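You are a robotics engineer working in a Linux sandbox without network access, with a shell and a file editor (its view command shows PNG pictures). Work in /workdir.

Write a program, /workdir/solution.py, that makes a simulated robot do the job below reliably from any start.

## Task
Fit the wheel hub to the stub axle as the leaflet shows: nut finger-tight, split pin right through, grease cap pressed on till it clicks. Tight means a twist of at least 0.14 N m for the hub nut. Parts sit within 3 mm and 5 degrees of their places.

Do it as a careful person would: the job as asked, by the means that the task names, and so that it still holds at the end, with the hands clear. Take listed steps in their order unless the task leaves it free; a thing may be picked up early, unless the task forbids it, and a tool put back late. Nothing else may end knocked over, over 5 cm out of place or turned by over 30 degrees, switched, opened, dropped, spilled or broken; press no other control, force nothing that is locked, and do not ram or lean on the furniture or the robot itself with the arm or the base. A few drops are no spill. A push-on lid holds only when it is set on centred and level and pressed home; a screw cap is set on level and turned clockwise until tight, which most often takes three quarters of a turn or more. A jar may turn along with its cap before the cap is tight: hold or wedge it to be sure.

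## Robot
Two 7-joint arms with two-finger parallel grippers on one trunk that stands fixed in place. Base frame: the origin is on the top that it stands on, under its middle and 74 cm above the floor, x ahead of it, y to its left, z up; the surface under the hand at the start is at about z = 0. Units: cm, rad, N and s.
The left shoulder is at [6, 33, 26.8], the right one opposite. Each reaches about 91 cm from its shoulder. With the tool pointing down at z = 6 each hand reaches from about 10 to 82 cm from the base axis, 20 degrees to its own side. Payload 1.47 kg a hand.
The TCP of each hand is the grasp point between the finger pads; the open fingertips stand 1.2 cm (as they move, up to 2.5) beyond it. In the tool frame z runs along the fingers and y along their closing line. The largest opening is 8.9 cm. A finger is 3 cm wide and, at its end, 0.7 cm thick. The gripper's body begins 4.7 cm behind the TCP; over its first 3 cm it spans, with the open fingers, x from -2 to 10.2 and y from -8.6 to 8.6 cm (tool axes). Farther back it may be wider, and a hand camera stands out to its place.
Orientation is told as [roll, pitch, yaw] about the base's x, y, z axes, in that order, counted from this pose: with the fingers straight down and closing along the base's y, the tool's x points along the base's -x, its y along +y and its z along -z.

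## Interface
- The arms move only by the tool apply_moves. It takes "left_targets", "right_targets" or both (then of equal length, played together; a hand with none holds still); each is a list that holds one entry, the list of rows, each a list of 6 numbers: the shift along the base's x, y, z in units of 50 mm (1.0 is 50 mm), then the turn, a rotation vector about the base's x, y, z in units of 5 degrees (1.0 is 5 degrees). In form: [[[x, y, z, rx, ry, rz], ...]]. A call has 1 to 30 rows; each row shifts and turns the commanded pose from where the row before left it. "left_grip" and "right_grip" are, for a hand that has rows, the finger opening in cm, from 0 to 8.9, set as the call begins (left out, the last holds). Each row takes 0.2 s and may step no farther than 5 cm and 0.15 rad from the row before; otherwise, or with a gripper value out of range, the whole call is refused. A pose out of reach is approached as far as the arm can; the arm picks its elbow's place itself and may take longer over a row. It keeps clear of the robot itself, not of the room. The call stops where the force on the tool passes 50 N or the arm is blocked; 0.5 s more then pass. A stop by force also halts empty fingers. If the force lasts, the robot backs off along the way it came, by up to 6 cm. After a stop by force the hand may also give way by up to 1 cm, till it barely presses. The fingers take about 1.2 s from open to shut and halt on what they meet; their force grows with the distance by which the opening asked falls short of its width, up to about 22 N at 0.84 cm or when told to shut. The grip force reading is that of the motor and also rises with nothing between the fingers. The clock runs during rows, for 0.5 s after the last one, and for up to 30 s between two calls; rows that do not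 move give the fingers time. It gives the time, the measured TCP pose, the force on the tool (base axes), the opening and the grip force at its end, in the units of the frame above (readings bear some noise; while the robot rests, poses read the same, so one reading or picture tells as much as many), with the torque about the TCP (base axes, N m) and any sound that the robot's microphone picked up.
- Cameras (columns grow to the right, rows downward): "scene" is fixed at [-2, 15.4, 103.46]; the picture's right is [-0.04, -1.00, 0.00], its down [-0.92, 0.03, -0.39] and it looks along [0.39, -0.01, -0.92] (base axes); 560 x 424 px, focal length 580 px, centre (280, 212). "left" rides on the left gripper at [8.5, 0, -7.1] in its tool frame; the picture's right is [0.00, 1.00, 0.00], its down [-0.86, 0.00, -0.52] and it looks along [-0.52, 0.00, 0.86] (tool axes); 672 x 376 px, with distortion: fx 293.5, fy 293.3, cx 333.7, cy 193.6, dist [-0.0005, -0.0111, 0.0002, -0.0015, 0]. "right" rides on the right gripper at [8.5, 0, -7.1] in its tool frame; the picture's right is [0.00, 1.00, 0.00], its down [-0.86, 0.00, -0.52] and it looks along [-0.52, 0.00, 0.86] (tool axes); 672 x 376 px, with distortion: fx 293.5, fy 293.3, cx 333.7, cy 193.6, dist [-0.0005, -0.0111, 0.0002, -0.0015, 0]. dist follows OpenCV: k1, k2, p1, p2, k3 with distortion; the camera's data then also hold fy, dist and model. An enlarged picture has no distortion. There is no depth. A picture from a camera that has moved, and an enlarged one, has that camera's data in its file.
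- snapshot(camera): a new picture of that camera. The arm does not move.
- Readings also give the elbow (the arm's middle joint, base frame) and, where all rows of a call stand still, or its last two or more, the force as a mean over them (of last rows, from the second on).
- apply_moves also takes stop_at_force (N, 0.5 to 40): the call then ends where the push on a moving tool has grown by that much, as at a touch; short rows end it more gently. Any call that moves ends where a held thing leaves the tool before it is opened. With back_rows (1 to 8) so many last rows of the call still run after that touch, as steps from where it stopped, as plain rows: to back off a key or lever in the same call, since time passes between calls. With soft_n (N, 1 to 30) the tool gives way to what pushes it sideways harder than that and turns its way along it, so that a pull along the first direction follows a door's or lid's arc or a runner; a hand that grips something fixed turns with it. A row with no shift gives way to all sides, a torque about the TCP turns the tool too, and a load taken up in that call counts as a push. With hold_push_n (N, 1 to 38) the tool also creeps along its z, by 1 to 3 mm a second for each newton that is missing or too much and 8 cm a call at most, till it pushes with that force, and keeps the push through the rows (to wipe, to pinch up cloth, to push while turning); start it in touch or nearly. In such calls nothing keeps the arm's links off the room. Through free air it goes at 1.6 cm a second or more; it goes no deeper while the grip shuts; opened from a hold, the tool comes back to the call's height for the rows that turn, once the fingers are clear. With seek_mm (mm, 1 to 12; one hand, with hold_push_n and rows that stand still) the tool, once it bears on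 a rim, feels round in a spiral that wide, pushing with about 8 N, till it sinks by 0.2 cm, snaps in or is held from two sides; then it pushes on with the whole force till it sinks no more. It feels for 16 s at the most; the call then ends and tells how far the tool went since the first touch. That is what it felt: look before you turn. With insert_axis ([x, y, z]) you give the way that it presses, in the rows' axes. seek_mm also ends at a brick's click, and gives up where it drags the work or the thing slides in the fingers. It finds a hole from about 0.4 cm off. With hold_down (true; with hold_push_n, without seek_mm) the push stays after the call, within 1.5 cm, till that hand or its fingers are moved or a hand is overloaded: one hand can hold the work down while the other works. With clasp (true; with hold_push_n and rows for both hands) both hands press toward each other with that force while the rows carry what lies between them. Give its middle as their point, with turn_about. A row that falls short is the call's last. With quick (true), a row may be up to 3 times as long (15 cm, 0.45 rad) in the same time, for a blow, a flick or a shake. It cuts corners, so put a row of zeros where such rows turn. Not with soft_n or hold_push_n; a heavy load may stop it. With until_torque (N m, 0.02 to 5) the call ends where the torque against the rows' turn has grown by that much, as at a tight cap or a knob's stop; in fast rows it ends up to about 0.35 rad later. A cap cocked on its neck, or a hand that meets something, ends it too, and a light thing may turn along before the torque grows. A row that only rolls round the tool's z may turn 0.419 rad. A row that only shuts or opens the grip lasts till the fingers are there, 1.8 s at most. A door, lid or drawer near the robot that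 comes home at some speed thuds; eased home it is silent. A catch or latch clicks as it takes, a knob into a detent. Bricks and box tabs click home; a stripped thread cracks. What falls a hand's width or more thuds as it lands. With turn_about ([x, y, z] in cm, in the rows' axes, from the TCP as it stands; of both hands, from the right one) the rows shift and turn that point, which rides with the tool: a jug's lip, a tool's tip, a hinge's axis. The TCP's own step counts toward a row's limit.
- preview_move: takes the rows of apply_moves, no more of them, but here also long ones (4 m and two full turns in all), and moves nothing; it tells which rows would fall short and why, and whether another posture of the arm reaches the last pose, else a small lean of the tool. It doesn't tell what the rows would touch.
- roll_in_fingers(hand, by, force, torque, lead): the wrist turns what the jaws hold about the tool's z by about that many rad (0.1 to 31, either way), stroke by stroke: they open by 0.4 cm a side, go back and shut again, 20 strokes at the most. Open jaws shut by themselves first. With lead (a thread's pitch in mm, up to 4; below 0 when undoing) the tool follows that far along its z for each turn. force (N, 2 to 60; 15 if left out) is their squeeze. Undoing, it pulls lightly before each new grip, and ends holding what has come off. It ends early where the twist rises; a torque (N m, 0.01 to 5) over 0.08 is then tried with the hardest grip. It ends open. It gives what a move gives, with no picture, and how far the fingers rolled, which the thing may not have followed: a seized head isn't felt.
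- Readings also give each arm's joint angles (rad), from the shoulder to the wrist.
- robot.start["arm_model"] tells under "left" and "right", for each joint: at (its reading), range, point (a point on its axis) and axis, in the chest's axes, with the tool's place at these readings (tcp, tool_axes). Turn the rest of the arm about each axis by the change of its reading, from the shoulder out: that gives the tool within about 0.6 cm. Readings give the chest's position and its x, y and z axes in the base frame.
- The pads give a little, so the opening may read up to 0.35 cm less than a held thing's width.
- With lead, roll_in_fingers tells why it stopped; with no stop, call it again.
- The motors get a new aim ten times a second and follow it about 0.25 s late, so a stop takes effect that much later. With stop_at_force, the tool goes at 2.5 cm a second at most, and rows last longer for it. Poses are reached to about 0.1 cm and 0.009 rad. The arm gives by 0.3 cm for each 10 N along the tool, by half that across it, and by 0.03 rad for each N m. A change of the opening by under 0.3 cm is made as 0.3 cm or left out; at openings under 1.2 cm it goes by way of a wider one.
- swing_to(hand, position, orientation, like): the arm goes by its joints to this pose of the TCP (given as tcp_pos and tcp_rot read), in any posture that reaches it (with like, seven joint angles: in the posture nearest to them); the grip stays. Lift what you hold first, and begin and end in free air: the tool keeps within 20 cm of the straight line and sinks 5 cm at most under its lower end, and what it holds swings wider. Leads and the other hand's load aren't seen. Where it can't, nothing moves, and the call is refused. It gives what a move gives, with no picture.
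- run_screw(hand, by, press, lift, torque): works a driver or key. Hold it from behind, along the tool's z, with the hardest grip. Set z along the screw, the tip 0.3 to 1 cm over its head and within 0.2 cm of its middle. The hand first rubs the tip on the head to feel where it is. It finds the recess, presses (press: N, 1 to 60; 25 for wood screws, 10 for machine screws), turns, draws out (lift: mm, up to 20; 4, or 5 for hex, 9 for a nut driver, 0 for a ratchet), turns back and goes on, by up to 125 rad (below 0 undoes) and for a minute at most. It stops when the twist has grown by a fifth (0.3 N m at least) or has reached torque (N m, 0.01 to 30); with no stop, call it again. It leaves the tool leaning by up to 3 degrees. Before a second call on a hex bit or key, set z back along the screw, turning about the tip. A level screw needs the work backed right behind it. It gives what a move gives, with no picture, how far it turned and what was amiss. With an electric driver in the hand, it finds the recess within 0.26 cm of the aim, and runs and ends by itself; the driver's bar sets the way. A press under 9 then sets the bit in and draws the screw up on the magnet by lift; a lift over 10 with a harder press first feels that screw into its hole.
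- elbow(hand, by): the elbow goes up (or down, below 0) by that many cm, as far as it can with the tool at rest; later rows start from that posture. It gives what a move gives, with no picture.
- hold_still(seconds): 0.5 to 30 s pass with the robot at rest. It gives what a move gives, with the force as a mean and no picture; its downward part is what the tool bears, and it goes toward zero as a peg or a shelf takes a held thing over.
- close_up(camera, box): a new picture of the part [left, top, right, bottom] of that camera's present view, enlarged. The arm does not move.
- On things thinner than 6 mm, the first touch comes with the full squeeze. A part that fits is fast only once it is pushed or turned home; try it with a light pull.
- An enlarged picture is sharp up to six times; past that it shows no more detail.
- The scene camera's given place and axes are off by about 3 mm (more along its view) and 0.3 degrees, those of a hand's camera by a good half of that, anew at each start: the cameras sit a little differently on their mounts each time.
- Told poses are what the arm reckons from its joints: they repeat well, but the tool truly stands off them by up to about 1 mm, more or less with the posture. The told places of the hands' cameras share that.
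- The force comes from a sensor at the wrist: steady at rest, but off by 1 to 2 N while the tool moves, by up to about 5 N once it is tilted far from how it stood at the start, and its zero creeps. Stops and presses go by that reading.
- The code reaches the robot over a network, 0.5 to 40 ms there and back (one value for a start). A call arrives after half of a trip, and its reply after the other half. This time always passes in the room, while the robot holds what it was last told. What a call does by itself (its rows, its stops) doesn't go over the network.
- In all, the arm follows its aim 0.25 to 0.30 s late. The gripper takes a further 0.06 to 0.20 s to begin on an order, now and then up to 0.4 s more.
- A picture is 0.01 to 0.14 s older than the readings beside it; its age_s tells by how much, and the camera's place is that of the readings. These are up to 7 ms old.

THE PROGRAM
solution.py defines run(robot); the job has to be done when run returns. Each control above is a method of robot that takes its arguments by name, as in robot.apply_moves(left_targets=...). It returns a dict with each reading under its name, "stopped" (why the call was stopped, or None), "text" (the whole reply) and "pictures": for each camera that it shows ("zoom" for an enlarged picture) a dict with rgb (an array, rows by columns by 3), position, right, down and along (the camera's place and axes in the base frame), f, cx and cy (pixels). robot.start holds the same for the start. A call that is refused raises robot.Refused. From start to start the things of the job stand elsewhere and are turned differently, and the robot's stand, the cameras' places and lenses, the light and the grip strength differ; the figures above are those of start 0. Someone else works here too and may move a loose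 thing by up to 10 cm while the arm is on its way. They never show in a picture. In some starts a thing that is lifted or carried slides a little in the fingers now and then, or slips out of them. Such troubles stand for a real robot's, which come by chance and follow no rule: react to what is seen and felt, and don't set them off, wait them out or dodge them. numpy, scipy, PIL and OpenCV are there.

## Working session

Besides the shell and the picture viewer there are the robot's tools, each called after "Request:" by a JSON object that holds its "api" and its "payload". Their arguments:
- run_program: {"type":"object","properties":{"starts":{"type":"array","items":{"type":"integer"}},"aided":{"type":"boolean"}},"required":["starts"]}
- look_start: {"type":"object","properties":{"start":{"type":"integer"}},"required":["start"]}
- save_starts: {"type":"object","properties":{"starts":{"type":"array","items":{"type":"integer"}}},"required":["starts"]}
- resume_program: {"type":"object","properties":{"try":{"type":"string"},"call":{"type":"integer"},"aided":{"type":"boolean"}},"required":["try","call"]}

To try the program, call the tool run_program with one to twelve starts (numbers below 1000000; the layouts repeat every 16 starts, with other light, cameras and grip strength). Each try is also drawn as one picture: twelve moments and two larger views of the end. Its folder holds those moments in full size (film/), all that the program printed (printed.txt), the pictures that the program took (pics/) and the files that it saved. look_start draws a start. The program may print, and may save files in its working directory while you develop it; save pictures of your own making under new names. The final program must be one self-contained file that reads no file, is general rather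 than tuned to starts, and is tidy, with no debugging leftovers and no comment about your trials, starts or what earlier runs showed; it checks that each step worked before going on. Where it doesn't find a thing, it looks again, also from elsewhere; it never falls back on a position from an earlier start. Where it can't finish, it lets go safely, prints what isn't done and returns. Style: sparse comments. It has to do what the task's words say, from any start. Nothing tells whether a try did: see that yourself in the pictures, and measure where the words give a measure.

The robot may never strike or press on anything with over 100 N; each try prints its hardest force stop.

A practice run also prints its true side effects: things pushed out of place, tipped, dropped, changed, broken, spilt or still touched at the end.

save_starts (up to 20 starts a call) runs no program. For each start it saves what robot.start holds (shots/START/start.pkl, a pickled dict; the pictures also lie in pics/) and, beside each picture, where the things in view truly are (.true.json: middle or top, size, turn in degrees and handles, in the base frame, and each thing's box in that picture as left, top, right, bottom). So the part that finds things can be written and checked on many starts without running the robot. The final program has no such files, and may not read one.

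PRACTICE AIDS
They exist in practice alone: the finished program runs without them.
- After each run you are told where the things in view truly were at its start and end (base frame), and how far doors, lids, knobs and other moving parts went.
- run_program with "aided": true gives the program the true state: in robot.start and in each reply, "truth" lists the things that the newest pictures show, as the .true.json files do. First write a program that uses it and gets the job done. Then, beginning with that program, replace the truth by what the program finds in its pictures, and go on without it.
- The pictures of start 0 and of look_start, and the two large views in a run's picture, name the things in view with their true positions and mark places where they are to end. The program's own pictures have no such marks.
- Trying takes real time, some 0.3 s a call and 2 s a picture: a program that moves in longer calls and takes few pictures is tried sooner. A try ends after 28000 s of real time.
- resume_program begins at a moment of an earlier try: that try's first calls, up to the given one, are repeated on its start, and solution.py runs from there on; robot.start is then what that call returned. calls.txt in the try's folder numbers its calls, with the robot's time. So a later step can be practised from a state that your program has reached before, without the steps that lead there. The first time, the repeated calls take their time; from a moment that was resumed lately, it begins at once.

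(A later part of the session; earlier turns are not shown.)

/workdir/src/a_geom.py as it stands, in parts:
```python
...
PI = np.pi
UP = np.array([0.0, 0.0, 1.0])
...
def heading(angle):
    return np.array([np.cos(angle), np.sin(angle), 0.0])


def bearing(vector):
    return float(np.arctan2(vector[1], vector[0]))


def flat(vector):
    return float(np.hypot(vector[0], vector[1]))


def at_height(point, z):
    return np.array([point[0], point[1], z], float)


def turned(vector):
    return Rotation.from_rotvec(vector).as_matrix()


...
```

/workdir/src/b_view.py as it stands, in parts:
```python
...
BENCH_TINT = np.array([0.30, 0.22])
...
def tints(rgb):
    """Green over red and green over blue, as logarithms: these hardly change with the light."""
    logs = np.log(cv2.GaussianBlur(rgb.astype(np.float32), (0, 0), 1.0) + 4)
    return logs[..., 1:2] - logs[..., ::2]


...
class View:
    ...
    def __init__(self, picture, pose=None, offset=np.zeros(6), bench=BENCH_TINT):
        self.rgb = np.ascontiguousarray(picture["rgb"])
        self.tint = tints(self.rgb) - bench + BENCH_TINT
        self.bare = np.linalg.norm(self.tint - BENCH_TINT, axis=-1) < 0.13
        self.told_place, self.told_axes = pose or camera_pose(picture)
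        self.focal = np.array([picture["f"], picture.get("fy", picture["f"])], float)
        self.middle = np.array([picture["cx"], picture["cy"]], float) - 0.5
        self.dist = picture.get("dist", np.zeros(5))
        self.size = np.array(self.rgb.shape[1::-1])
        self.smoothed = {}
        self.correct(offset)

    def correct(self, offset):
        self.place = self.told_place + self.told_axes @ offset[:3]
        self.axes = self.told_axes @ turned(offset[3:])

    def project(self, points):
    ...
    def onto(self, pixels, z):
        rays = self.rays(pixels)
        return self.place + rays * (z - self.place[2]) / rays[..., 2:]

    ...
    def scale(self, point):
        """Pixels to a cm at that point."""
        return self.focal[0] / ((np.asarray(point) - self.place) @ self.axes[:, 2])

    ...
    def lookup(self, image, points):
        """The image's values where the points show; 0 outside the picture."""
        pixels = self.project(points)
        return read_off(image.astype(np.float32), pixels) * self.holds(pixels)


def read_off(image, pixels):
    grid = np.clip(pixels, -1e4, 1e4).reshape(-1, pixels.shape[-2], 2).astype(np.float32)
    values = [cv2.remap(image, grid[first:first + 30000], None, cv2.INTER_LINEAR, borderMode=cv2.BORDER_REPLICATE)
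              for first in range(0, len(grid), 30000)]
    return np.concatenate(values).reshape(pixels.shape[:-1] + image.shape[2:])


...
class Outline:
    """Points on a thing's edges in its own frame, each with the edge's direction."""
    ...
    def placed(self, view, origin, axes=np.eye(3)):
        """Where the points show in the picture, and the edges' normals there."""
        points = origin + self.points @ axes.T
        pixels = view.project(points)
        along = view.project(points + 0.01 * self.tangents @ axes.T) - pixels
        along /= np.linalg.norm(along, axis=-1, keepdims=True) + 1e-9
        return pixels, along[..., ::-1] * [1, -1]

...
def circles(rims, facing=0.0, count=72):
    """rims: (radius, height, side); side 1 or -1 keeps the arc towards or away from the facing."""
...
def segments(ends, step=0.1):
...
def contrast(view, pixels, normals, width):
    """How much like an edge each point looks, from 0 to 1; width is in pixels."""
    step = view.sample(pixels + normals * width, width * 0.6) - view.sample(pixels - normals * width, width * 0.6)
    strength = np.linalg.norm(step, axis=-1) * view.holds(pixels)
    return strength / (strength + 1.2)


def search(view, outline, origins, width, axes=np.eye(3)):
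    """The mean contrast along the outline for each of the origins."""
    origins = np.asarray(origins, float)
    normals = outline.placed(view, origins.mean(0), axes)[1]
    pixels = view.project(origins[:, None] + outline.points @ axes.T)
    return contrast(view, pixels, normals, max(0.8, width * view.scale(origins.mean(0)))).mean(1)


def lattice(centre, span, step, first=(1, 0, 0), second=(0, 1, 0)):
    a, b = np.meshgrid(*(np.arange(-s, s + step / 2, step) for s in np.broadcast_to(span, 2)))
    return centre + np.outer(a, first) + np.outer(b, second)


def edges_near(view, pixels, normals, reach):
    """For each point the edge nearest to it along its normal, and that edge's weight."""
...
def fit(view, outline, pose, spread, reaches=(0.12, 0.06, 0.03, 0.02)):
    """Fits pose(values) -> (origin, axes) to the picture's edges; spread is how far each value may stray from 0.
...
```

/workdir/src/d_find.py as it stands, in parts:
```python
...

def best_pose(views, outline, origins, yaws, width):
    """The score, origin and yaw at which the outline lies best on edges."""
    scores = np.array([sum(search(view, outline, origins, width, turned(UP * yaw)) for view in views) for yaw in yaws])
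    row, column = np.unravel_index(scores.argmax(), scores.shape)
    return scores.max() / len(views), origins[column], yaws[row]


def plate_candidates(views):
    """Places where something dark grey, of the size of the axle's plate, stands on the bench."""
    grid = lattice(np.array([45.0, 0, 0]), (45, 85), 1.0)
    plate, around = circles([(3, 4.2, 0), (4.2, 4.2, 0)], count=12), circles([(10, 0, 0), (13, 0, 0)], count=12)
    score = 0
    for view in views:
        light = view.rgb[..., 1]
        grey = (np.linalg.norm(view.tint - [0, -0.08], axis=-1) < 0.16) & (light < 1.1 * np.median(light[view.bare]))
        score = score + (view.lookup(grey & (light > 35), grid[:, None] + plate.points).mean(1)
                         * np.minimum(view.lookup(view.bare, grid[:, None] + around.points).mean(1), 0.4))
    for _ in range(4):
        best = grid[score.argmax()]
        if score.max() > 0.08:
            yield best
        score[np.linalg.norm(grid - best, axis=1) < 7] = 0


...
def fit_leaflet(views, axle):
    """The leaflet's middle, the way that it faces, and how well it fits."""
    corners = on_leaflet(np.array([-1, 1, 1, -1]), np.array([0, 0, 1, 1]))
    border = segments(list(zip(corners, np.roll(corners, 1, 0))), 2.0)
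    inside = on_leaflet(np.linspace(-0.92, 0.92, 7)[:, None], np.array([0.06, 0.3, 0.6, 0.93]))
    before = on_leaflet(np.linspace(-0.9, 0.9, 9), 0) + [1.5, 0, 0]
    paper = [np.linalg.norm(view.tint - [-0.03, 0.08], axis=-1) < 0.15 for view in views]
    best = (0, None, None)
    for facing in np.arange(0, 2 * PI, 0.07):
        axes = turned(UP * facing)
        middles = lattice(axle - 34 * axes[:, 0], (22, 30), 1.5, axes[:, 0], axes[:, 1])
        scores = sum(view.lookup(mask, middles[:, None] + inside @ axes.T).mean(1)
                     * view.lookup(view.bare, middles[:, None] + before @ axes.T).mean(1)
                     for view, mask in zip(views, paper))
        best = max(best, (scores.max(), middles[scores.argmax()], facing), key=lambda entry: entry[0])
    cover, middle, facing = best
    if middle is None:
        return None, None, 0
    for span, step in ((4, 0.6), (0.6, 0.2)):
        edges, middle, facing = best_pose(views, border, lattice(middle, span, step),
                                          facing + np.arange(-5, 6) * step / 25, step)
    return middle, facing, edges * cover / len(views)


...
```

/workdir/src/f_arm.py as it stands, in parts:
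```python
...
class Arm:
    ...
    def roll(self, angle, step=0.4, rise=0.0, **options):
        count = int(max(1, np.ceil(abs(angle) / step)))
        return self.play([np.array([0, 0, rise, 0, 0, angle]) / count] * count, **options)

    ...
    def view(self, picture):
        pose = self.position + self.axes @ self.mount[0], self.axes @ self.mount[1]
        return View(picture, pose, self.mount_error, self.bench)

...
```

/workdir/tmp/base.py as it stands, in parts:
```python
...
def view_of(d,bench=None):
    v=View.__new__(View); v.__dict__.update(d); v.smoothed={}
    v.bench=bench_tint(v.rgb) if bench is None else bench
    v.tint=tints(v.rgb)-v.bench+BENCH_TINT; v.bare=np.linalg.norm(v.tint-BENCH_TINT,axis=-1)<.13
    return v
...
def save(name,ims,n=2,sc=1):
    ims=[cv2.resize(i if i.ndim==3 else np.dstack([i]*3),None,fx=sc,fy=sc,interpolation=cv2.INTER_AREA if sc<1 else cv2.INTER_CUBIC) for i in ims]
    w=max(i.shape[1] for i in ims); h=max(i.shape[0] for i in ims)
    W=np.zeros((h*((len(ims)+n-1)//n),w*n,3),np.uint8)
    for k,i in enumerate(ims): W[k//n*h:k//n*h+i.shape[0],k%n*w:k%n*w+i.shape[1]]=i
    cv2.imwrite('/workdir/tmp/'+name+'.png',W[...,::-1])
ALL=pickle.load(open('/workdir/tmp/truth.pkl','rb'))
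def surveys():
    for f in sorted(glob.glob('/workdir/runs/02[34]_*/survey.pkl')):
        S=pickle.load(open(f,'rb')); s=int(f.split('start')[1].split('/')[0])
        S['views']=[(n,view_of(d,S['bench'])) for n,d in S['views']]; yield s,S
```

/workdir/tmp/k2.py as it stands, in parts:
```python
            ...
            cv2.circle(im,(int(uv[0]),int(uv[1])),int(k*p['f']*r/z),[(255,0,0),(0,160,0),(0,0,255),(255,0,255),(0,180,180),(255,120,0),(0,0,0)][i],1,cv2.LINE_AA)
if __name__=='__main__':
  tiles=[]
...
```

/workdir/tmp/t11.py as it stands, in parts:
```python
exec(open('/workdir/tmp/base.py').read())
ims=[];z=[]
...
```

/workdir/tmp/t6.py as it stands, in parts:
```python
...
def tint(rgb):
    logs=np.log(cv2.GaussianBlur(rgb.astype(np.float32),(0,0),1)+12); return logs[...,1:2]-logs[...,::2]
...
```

View /workdir/tmp/m.png

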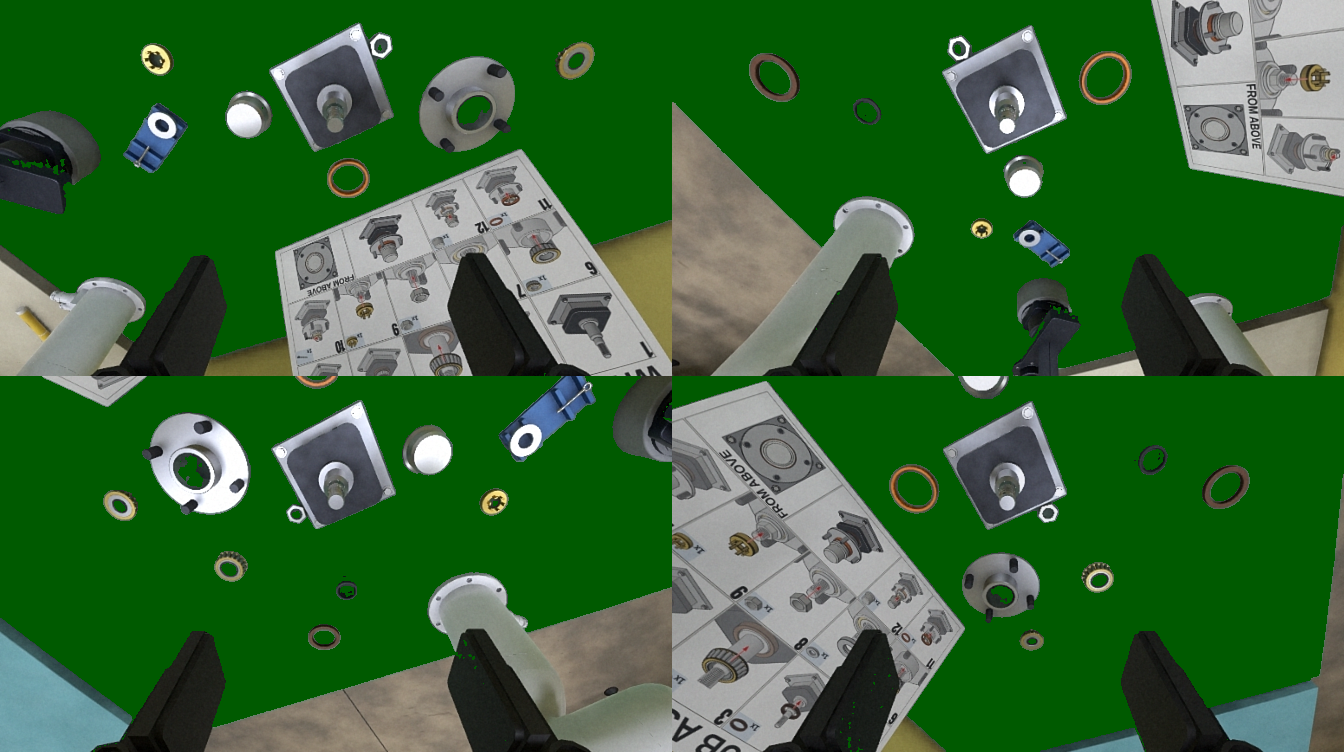

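View /workdir/tmp/a.png

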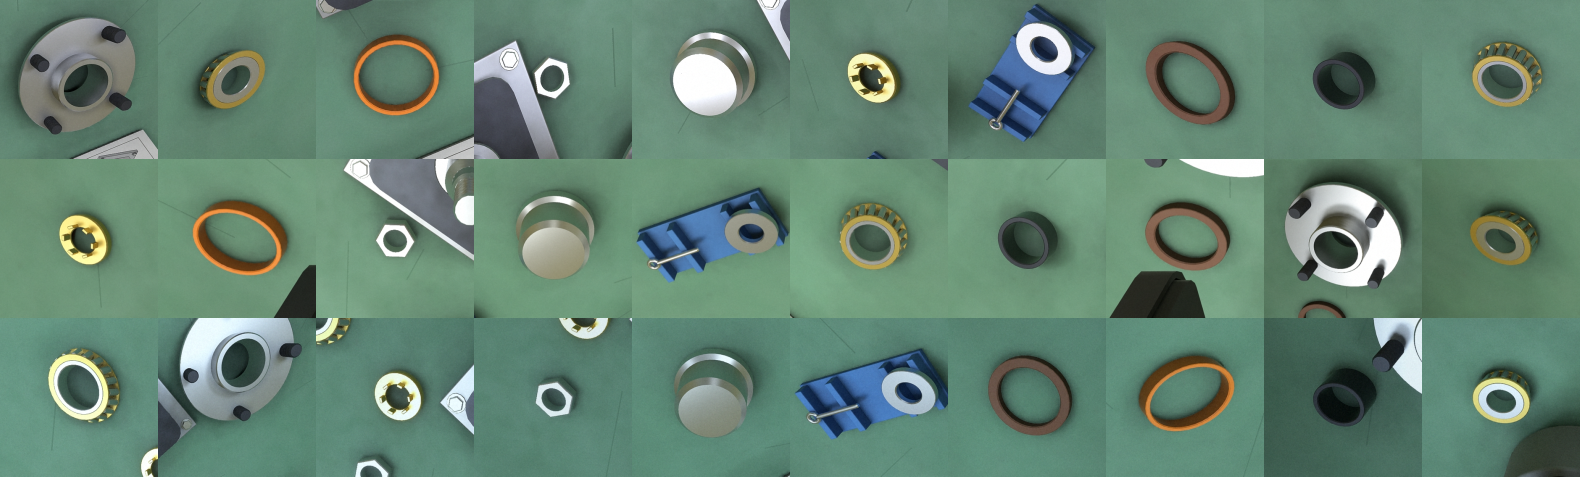

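```bash
cd /workdir && python3 - <<'E'
s=open('src/b_view.py').read()
s=s.replace('''        self.tint = tints(self.rgb) - bench + BENCH_TINT
        self.bare = np.linalg.norm(self.tint - BENCH_TINT, axis=-1) < 0.13
''','''        self.sort_colours(bench)
''')
s=s.replace('''    def correct(self, offset):''','''    def sort_colours(self, bench):
        """Marks the bare bench and the blue parts rest."""
        self.tint = tints(self.rgb) - bench + BENCH_TINT
        green = np.linalg.norm(self.tint - BENCH_TINT, axis=-1) < 0.13
        self.light = self.rgb[..., 1] / (np.median(self.rgb[green, 1]) if green.sum() > 100 else 140)
        self.bare = green & (self.light > 0.45)
        self.blue = (self.tint[..., 0] > 0.25) & (self.tint[..., 1] < -0.22)

    def correct(self, offset):''')
open('src/b_view.py','w').write(s)
s=open('src/d_find.py').read()
s=s.replace('''        light = view.rgb[..., 1]
        grey = (np.linalg.norm(view.tint - [0, -0.08], axis=-1) < 0.16) & (light < 1.1 * np.median(light[view.bare]))
        score = score + (view.lookup(grey & (light > 35), grid''','''        grey = (np.linalg.norm(view.tint - [0, -0.08], axis=-1) < 0.16) & (view.light > 0.25) & (view.light < 1.1)
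        score = score + (view.lookup(grey, grid''')
open('src/d_find.py','w').write(s)
s=open('tmp/base.py').read()
s=s.replace("v.tint=tints(v.rgb)-v.bench+BENCH_TINT; v.bare=np.linalg.norm(v.tint-BENCH_TINT,axis=-1)<.13","v.sort_colours(v.bench)")
open('tmp/base.py','w').write(s)
E
cat > src/c_parts.py <<'E'


# ---------------------------------------------------------------- the parts

@dataclass(eq=False)
class Kind:
    """A part. Radii and heights are taken from the middle of its foot."""
    name: str
    profile: list                   # outer corners (radius, height)
    rims: list                      # round edges, as circles() takes them
    face: list                      # circles (radius, height) on its upper side
    tint: tuple
    width: float                    # where the fingers take it
    tips: float                     # height of the fingertips as they take it
    seat: float                     # height of its foot on the axle
    marks: Outline = None           # edges that show how it is turned
    period: float = 0.0             # turn after which it looks the same
    squeeze: float = 0.0            # opening that is asked for to hold it

    @property
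    def radius(self):
        return max(radius for radius, _ in self.profile)

    @property
    def height(self):
        return max(z for _, z in self.profile)

    def outline(self, view, foot, axes=np.eye(3)):
        rims = circles(self.rims, bearing((view.place - foot) @ axes))
        return rims + self.marks if self.marks else rims


def bevelled(inner, outer, z):
    """The edges of a flat ring-shaped face with bevels on both sides."""
    return [(inner, z, 0), (outer, z, 0), (inner - 0.05, z - 0.05, -1), (outer + 0.045, z - 0.045, 1)]


def polygon(corners):
    return list(zip(corners, np.roll(corners, 1, 0)))


def repeated(outline, count):
    turns = [turned(UP * 2 * PI * k / count) for k in range(count)]
    return Outline(np.vstack([outline.points @ t.T for t in turns]), np.vstack([outline.tangents @ t.T for t in turns]))


STUD_CIRCLE, STUD_TOP = 4.85, 5.3
STUD = circles([(0.5, STUD_TOP, 0)], count=16)
STUDS = repeated(Outline(STUD.points + STUD_CIRCLE * heading(PI / 4), STUD.tangents), 4)
FLATS = repeated(segments([[(-0.6, 1.17, 1.0), (0.6, 1.17, 1.0)]]), 6)
POSTS = repeated(segments(polygon([(x, y, 1.7) for x, y in ((-0.19, 0.9), (0.19, 0.9), (0.19, 1.09), (-0.19, 1.09))])), 6)
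LEGS = segments([[(0.55, side, 0.15), (3.45, side, 0.15)] for side in (-0.15, 0.15)], 0.08)
STEEL, BRASS = (-0.02, 0.03), (-0.12, 0.5)

SEAL = Kind("grease seal", [(2.8, 0), (2.8, 0.7)], bevelled(2.2, 2.75, 0.7) + [(2.8, 0.03, 1), (2.14, 0.03, -1)],
            [(2.47, 0.7)], (-0.45, 0.15), width=5.6, tips=0.05, seat=4.2, squeeze=4.2)
LARGE = Kind("large bearing", [(2.45, 0), (2.06, 1.5)], bevelled(1.42, 2.02, 1.5) + [(1.67, 1.5, 0)],
             [(1.85, 1.5)], BRASS, width=4.9, tips=0.05, seat=5.0)
SPACER = Kind("bearing spacer", [(1.71, 0), (1.71, 2.3)], bevelled(1.43, 1.67, 2.3) + [(1.71, 0.03, 1)],
              [(1.55, 2.3)], STEEL, width=3.4, tips=0.8, seat=6.5)
HUB = Kind("wheel hub", [(2.9, 0), (5.7, 2.55), (5.7, 3.15), (2.58, 5.4)],
           [(2.06, 5.4, 0), (2.49, 5.4, 0), (2.58, 5.3, 1), (5.68, 3.15, 0)],
           [(2.28, 5.4), (5.4, 3.15)], STEEL, width=5.16, tips=3.45, seat=5.1, marks=STUDS, period=PI / 2)
SMALL = Kind("small bearing", [(1.6, 0), (2.0, 1.4)], bevelled(1.02, 1.94, 1.4) + [(1.56, 1.4, 0)],
             [(1.75, 1.4)], BRASS, width=4.0, tips=0.7, seat=8.8)
WASHER = Kind("thrust washer", [(1.8, 0), (1.8, 0.5)], bevelled(0.9, 1.75, 0.5),
              [(1.1, 0.5), (1.55, 0.5)], STEEL, width=3.6, tips=0.05, seat=10.2)
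NUT = Kind("hub nut", [(1.39, 0), (1.39, 1.0)], [(0.83, 1.0, 0)],
           [(1.0, 1.0)], STEEL, width=2.4, tips=0.15, seat=11.6, marks=FLATS, period=PI / 3)
LOCK = Kind("nut lock", [(1.66, 0), (1.66, 0.87), (1.1, 1.7)], [(0.88, 0.87, 0), (1.59, 0.87, 0), (1.65, 0.03, 1)],
            [(1.38, 0.87)], BRASS, width=3.3, tips=0.1, seat=11.0, marks=POSTS, period=PI / 3)
PIN = Kind("split pin", [(0.52, 0), (0.52, 0.3)], [(0.5, 0.15, 0), (0.25, 0.15, 0)],
           [(0.38, 0.2)], STEEL, width=1.0, tips=0.0, seat=12.05, marks=LEGS, period=2 * PI)
RING = Kind("centring ring", [(2.95, 0), (2.95, 1.0)], bevelled(2.68, 2.9, 1.0) + [(2.95, 0.03, 1)],
            [(2.79, 1.0)], (-0.6, 0.75), width=5.9, tips=0.1, seat=8.15)
CAP = Kind("grease cap", [(2.8, 0), (2.8, 0.85), (2.4, 3.56), (2.08, 3.9)],
           [(2.08, 3.9, 0), (2.4, 3.56, 1), (2.78, 0.85, 1)],
           [(0.7, 3.9), (1.7, 3.9)], STEEL, width=4.85, tips=1.7, seat=9.8)
ORDER = [SEAL, LARGE, SPACER, HUB, SMALL, WASHER, NUT, LOCK, PIN, RING, CAP]
RIB_TOP = 1.3


@dataclass
class Thing:
    kind: Kind
    foot: np.ndarray
    yaw: float = 0.0
    quality: float = 0.0


def stands_out(view, kind, feet):
    """For each of the feet, how well the part would cover what is not ground and leave the ground round it."""
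    ground = view.bare | view.blue
    profile, sides = np.array(kind.profile), circles([(1, 0, 0)], count=16).points
    away = feet.mean(0) - view.place
    outermost = (profile[:, :1] - profile[:, 1:] * (sides @ away) / away[2]).argmax(0)
    around = sides * (profile[outermost, :1] + 0.3) + profile[outermost, 1:] * UP
    face = circles([(radius, z, 0) for radius, z in kind.face], count=16).points
    return view.lookup(~ground, feet[:, None] + face).mean(1) ** 2 * (0.3 + view.lookup(ground, feet[:, None] + around).mean(1))


def place_rims(view, rims, guess, span):
    """The foot of an upright round thing near the guess."""
    facing = bearing(view.place - guess)
    coarse = circles(rims, facing, 36)
    for reach, step in ((span, 0.12), (0.15, 0.04)):
        origins = lattice(guess, reach, step)
        guess = origins[search(view, coarse, origins, step * 0.6).argmax()]
    return guess


def settle(view, kind, guess, rise=0.03):
    """Fits the part to the picture, upright and near the guess; rise is how unsure its height is."""
    foot, yaw = place_rims(view, kind.rims, guess, 0.24), 0.0
    if kind.marks:
        yaws = np.arange(0, kind.period, 0.08 / np.linalg.norm(kind.marks.points[:, :2], axis=1).max())
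        yaw = best_pose([view], kind.marks, foot[None], yaws, 0.06)[2]
    outline = kind.outline(view, foot, turned(UP * yaw))
    values, _ = fit(view, outline, lambda v: (foot + v[:3], turned(UP * (yaw + v[3]))),
                    [1, 1, rise, 0.2 if kind.marks else 1e-4], (0.08, 0.05, 0.03, 0.02))
    foot, yaw = foot + values[:3], yaw + values[3]
    return Thing(kind, foot, yaw, sharpness(view, outline, foot, turned(UP * yaw)))


def locate(view, kind, feet, rise=0.03):
    """The part where it fits best, with its foot at one of these places."""
    cover = stands_out(view, kind, feet)
    likely = np.argsort(-cover)[:400]
    feet, cover = feet[likely], cover[likely]
    scores = cover * search(view, circles(kind.rims, bearing(view.place - feet[0]), 36), feet, 0.1)
    things = []
    for _ in range(6 if kind is PIN else 2):
        things.append(settle(view, kind, feet[scores.argmax()], rise))
        scores[np.linalg.norm(feet - feet[scores.argmax()], axis=1) < 0.4] = 0
    for thing in things:
        thing.quality *= min(1.0, stands_out(view, kind, thing.foot[None])[0])
    return max(things, key=lambda thing: thing.quality)
E
python3 - <<'E'
s=open('/workdir/src/d_find.py').read()
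a=s.index('def best_pose'); b=s.index('def plate_candidates')
bp=s[a:b]; s=s[:a]+s[b:]
s=s.replace("border = segments(list(zip(corners, np.roll(corners, 1, 0))), 2.0)","border = segments(polygon(corners), 2.0)")
open('/workdir/src/d_find.py','w').write(s)
s=open('/workdir/src/b_view.py').read()
s=s.replace('def lattice(',bp+'def lattice(')
s+='''

def sharpness(view, outline, origin, axes):
    """The share of the outline that lies on edges which run along it."""
    pixels, normals = outline.placed(view, origin, axes)
    close = max(0.04 * view.scale(origin + axes @ outline.points.mean(0)), 1.2)
    found, weight = edges_near(view, pixels, normals, close)
    across = contrast(view, found, normals, 1.2)
    along = contrast(view, found, normals[:, ::-1] * [1, -1], 1.2)
    return float(np.mean(weight * (np.linalg.norm(found - pixels, axis=1) < close) * (across > 2 * along)))
'''
open('/workdir/src/b_view.py','w').write(s)
E
cat >> tmp/base.py <<'E'
NAMES={SEAL:'brown grease seal',LARGE:'large taper bearing',SPACER:'black bearing spacer',HUB:'wheel hub',SMALL:'small taper bearing',WASHER:'thrust washer',NUT:'hub nut',LOCK:'slotted nut lock',PIN:'split pin',RING:'orange centring ring',CAP:'grease cap'}
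KIND={v:k for k,v in NAMES.items()}; SHORT={k:n for k,n in zip(ORDER,'seal large spacer hub small washer nut lock pin ring cap'.split())}
E
cat > tmp/t12.py <<'E'
exec(open('/workdir/tmp/base.py').read())
from collections import defaultdict
right=defaultdict(list); wrong=defaultdict(list); col=defaultdict(list); t0=time.time(); cnt=0
for s,S in surveys():
    T=ALL[s%16]
    for n,v in S['views']:
        if n=='whole': continue
        c=v.onto(v.size/2,1.) if n not in T else np.array(T[n]['centre']); cnt+=1
        for k in ORDER:
            for z in ((0,1.3) if 'rest' in n and k in(WASHER,PIN) else (0,)):
                t=locate(v,k,lattice(at_height(c,z),5.5 if 'rest' in n else 3,.2))
                tt=T.get(NAMES[k]); d=flat(t.foot-tt['centre']) if tt else 9
                if d<(1.9 if k is PIN else .6) and abs(z-tt['foot_top_z'][0])<.5:
                    right[k].append((round(t.quality,2),round(d,2)))
                    f=circles([(r,h,0) for r,h in k.face],count=16).points+t.foot; px=v.project(f)
                    col[k].append(np.r_[np.median(read_off(v.tint.astype(np.float32),px),0),np.median(v.lookup(v.light,f))])
                else:
                    wrong[k].append((round(t.quality,2),n.split()[-2][:5]+n.split()[-1][:4],s))
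                    if NAMES[k]==n or (z>0): print('MISS',s,n,SHORT[k],t.quality,d)
print((time.time()-t0)/cnt)
for k in ORDER:
    q=np.array(right[k]); c=np.array(col[k]); print(SHORT[k],len(q),'q',np.sort(q[:,0])[[0,1,len(q)//2]],'d',q[:,1].max(),'wrong',sorted(wrong[k])[-3:][::-1]); print('      tint',c.min(0),c.max(0))
E
python3 tmp/t12.py
```

```text
MISS 18 small taper bearing small 0.0771765 1.7892925519125527
MISS 28 slotted nut lock lock 0.0 4.79418397644479
MISS 28 orange centring ring ring 0.0 4.7941839764447876
MISS 28 grease cap cap 0.006405074 1.0580918754468378
MISS 28 ribbed parts rest washer 8.511679e-06 5.720922658586378
MISS 28 ribbed parts rest pin 0.0007124593 3.470798800529146
MISS 28 large taper bearing large 0.0 4.794183976444793
MISS 28 hub nut nut 0.0 4.79418397644479
MISS 28 small taper bearing small 0.0 4.79418397644479
MISS 30 ribbed parts rest pin 0.4586915075778961 9
0.4696097131818533
seal 11 q [0.34 0.75 0.79] d 0.24 wrong [(0.3, 'greascap', 21), (np.float32(0.27), 'greascap', 18), (np.float32(0.27), 'centrring', 17)]
      tint [-0.302  0.19   0.611] [-0.264  0.225  0.673]
large 12 q [0.72 0.77 0.81] d 0.38 wrong [(0.37, 'taperbear', 16), (0.34, 'taperbear', 20), (0.31, 'taperbear', 26)]
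      tint [-0.159  0.392  0.979] [-0.023  0.879  1.781]
spacer 13 q [0.18 0.81 0.87] d 0.37 wrong [(0.62, 'taperbear', 20), (0.5, 'taperbear', 30), (0.48, 'taperbear', 21)]
      tint [ 0.03  -0.071  0.436] [ 0.049 -0.01   0.687]
hub 13 q [0.17 0.21 0.69] d 0.42 wrong [(np.float32(0.08), 'centrring', 21), (np.float32(0.07), 'greasseal', 31), (np.float32(0.07), 'greasseal', 19)]
      tint [-0.019  0.003  1.051] [0.03  0.162 1.956]
small 11 q [0.41 0.71 0.8 ] d 0.44 wrong [(0.3, 'taperbear', 31), (np.float32(0.29), 'taperbear', 25), (0.28, 'taperbear', 21)]
      tint [-0.172  0.01   0.989] [-0.001  0.88   1.633]
washer 12 q [0.67 0.72 0.79] d 0.3 wrong [(0.65, 'partsrest', 17), (0.63, 'partsrest', 25), (0.62, 'partsrest', 29)]
      tint [-0.033 -0.027  0.963] [0.031 0.237 1.964]
nut 12 q [0.49 0.51 0.58] d 0.25 wrong [(0.36, 'nutlock', 25), (0.35, 'nutlock', 18), (np.float32(0.33), 'partsrest', 26)]
      tint [-0.059 -0.027  0.896] [0.013 0.116 1.961]
lock 12 q [0.46 0.5  0.56] d 0.4 wrong [(0.32, 'bearispac', 17), (0.3, 'partsrest', 16), (0.29, 'partsrest', 30)]
      tint [-0.166  0.119  0.961] [0.009 0.788 1.881]
pin 11 q [0.39 0.43 0.46] d 1.56 wrong [(0.68, 'partsrest', 17), (0.58, 'partsrest', 16), (0.55, 'partsrest', 25)]
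      tint [-0.024  0.071  0.961] [0.013 0.228 1.549]
ring 12 q [0.65 0.66 0.74] d 0.44 wrong [(0.33, 'greasseal', 17), (0.31, 'greasseal', 29), (0.31, 'greasseal', 20)]
      tint [-0.554  0.569  0.925] [-0.351  0.933  1.061]
cap 12 q [0.67 0.81 0.89] d 0.29 wrong [(0.21, 'taperbear', 31), (np.float32(0.17), 'taperbear', 18), (np.float32(0.14), 'wheelhub', 31)]
      tint [-0.025 -0.     1.055] [0.014 0.199 2.29 ]
```

```bash
cd /workdir && rm runs/024_start28/survey.pkl && cat > tmp/t13.py <<'E'
exec(open('/workdir/tmp/base.py').read())
def show(v,t,half,k=400):
    R=turned(UP*t.yaw); o=t.kind.outline(v,t.foot,R); px,n=o.placed(v,t.foot,R); c=px.mean(0); h=half*v.scale(t.foot)
    M=np.array([[k/2/h,0,k/2-c[0]*k/2/h],[0,k/2/h,k/2-c[1]*k/2/h]]); im=cv2.warpAffine(v.rgb,M,(k,k),flags=cv2.INTER_CUBIC)
    for p in px@M[:,:2].T+M[:,2]: cv2.circle(im,(int(round(p[0])),int(round(p[1]))),1,(255,0,0),-1)
    cv2.putText(im,f'{SHORT[t.kind]} {t.quality:.2f}',(3,15),0,.5,(255,255,0)); return im
if __name__=='__main__':
    ims=[]
    for s,S in surveys():
        T=ALL[s%16]
        for n,v in S['views']:
            if 'rest' in n and s in(17,21,25): ims.append(show(v,locate(v,PIN,lattice(at_height(T['split pin']['centre'],1.3),3,.2)),2.6))
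            if n=='wheel hub':
                t=locate(v,HUB,lattice(at_height(T[n]['centre'],0),3,.2))
                if t.quality<.5 or s==21: ims.append(show(v,t,7)); print(s,t.quality)
            if s==18 and 'small' in n: ims.append(show(v,locate(v,SMALL,lattice(at_height(T[n]['centre'],0),3,.2)),5))
            if s==21 and n in('hub nut','slotted nut lock'): ims.append(show(v,locate(v,KIND[n],lattice(at_height(T[n]['centre'],0),3,.2)),2.2))
    save('m',ims,4,.9)
E
python3 tmp/t13.py
```

```text
19 0.17152402
17 0.34346357
20 0.46030122
21 0.757614016532898
22 0.21411979
29 0.44707885
```

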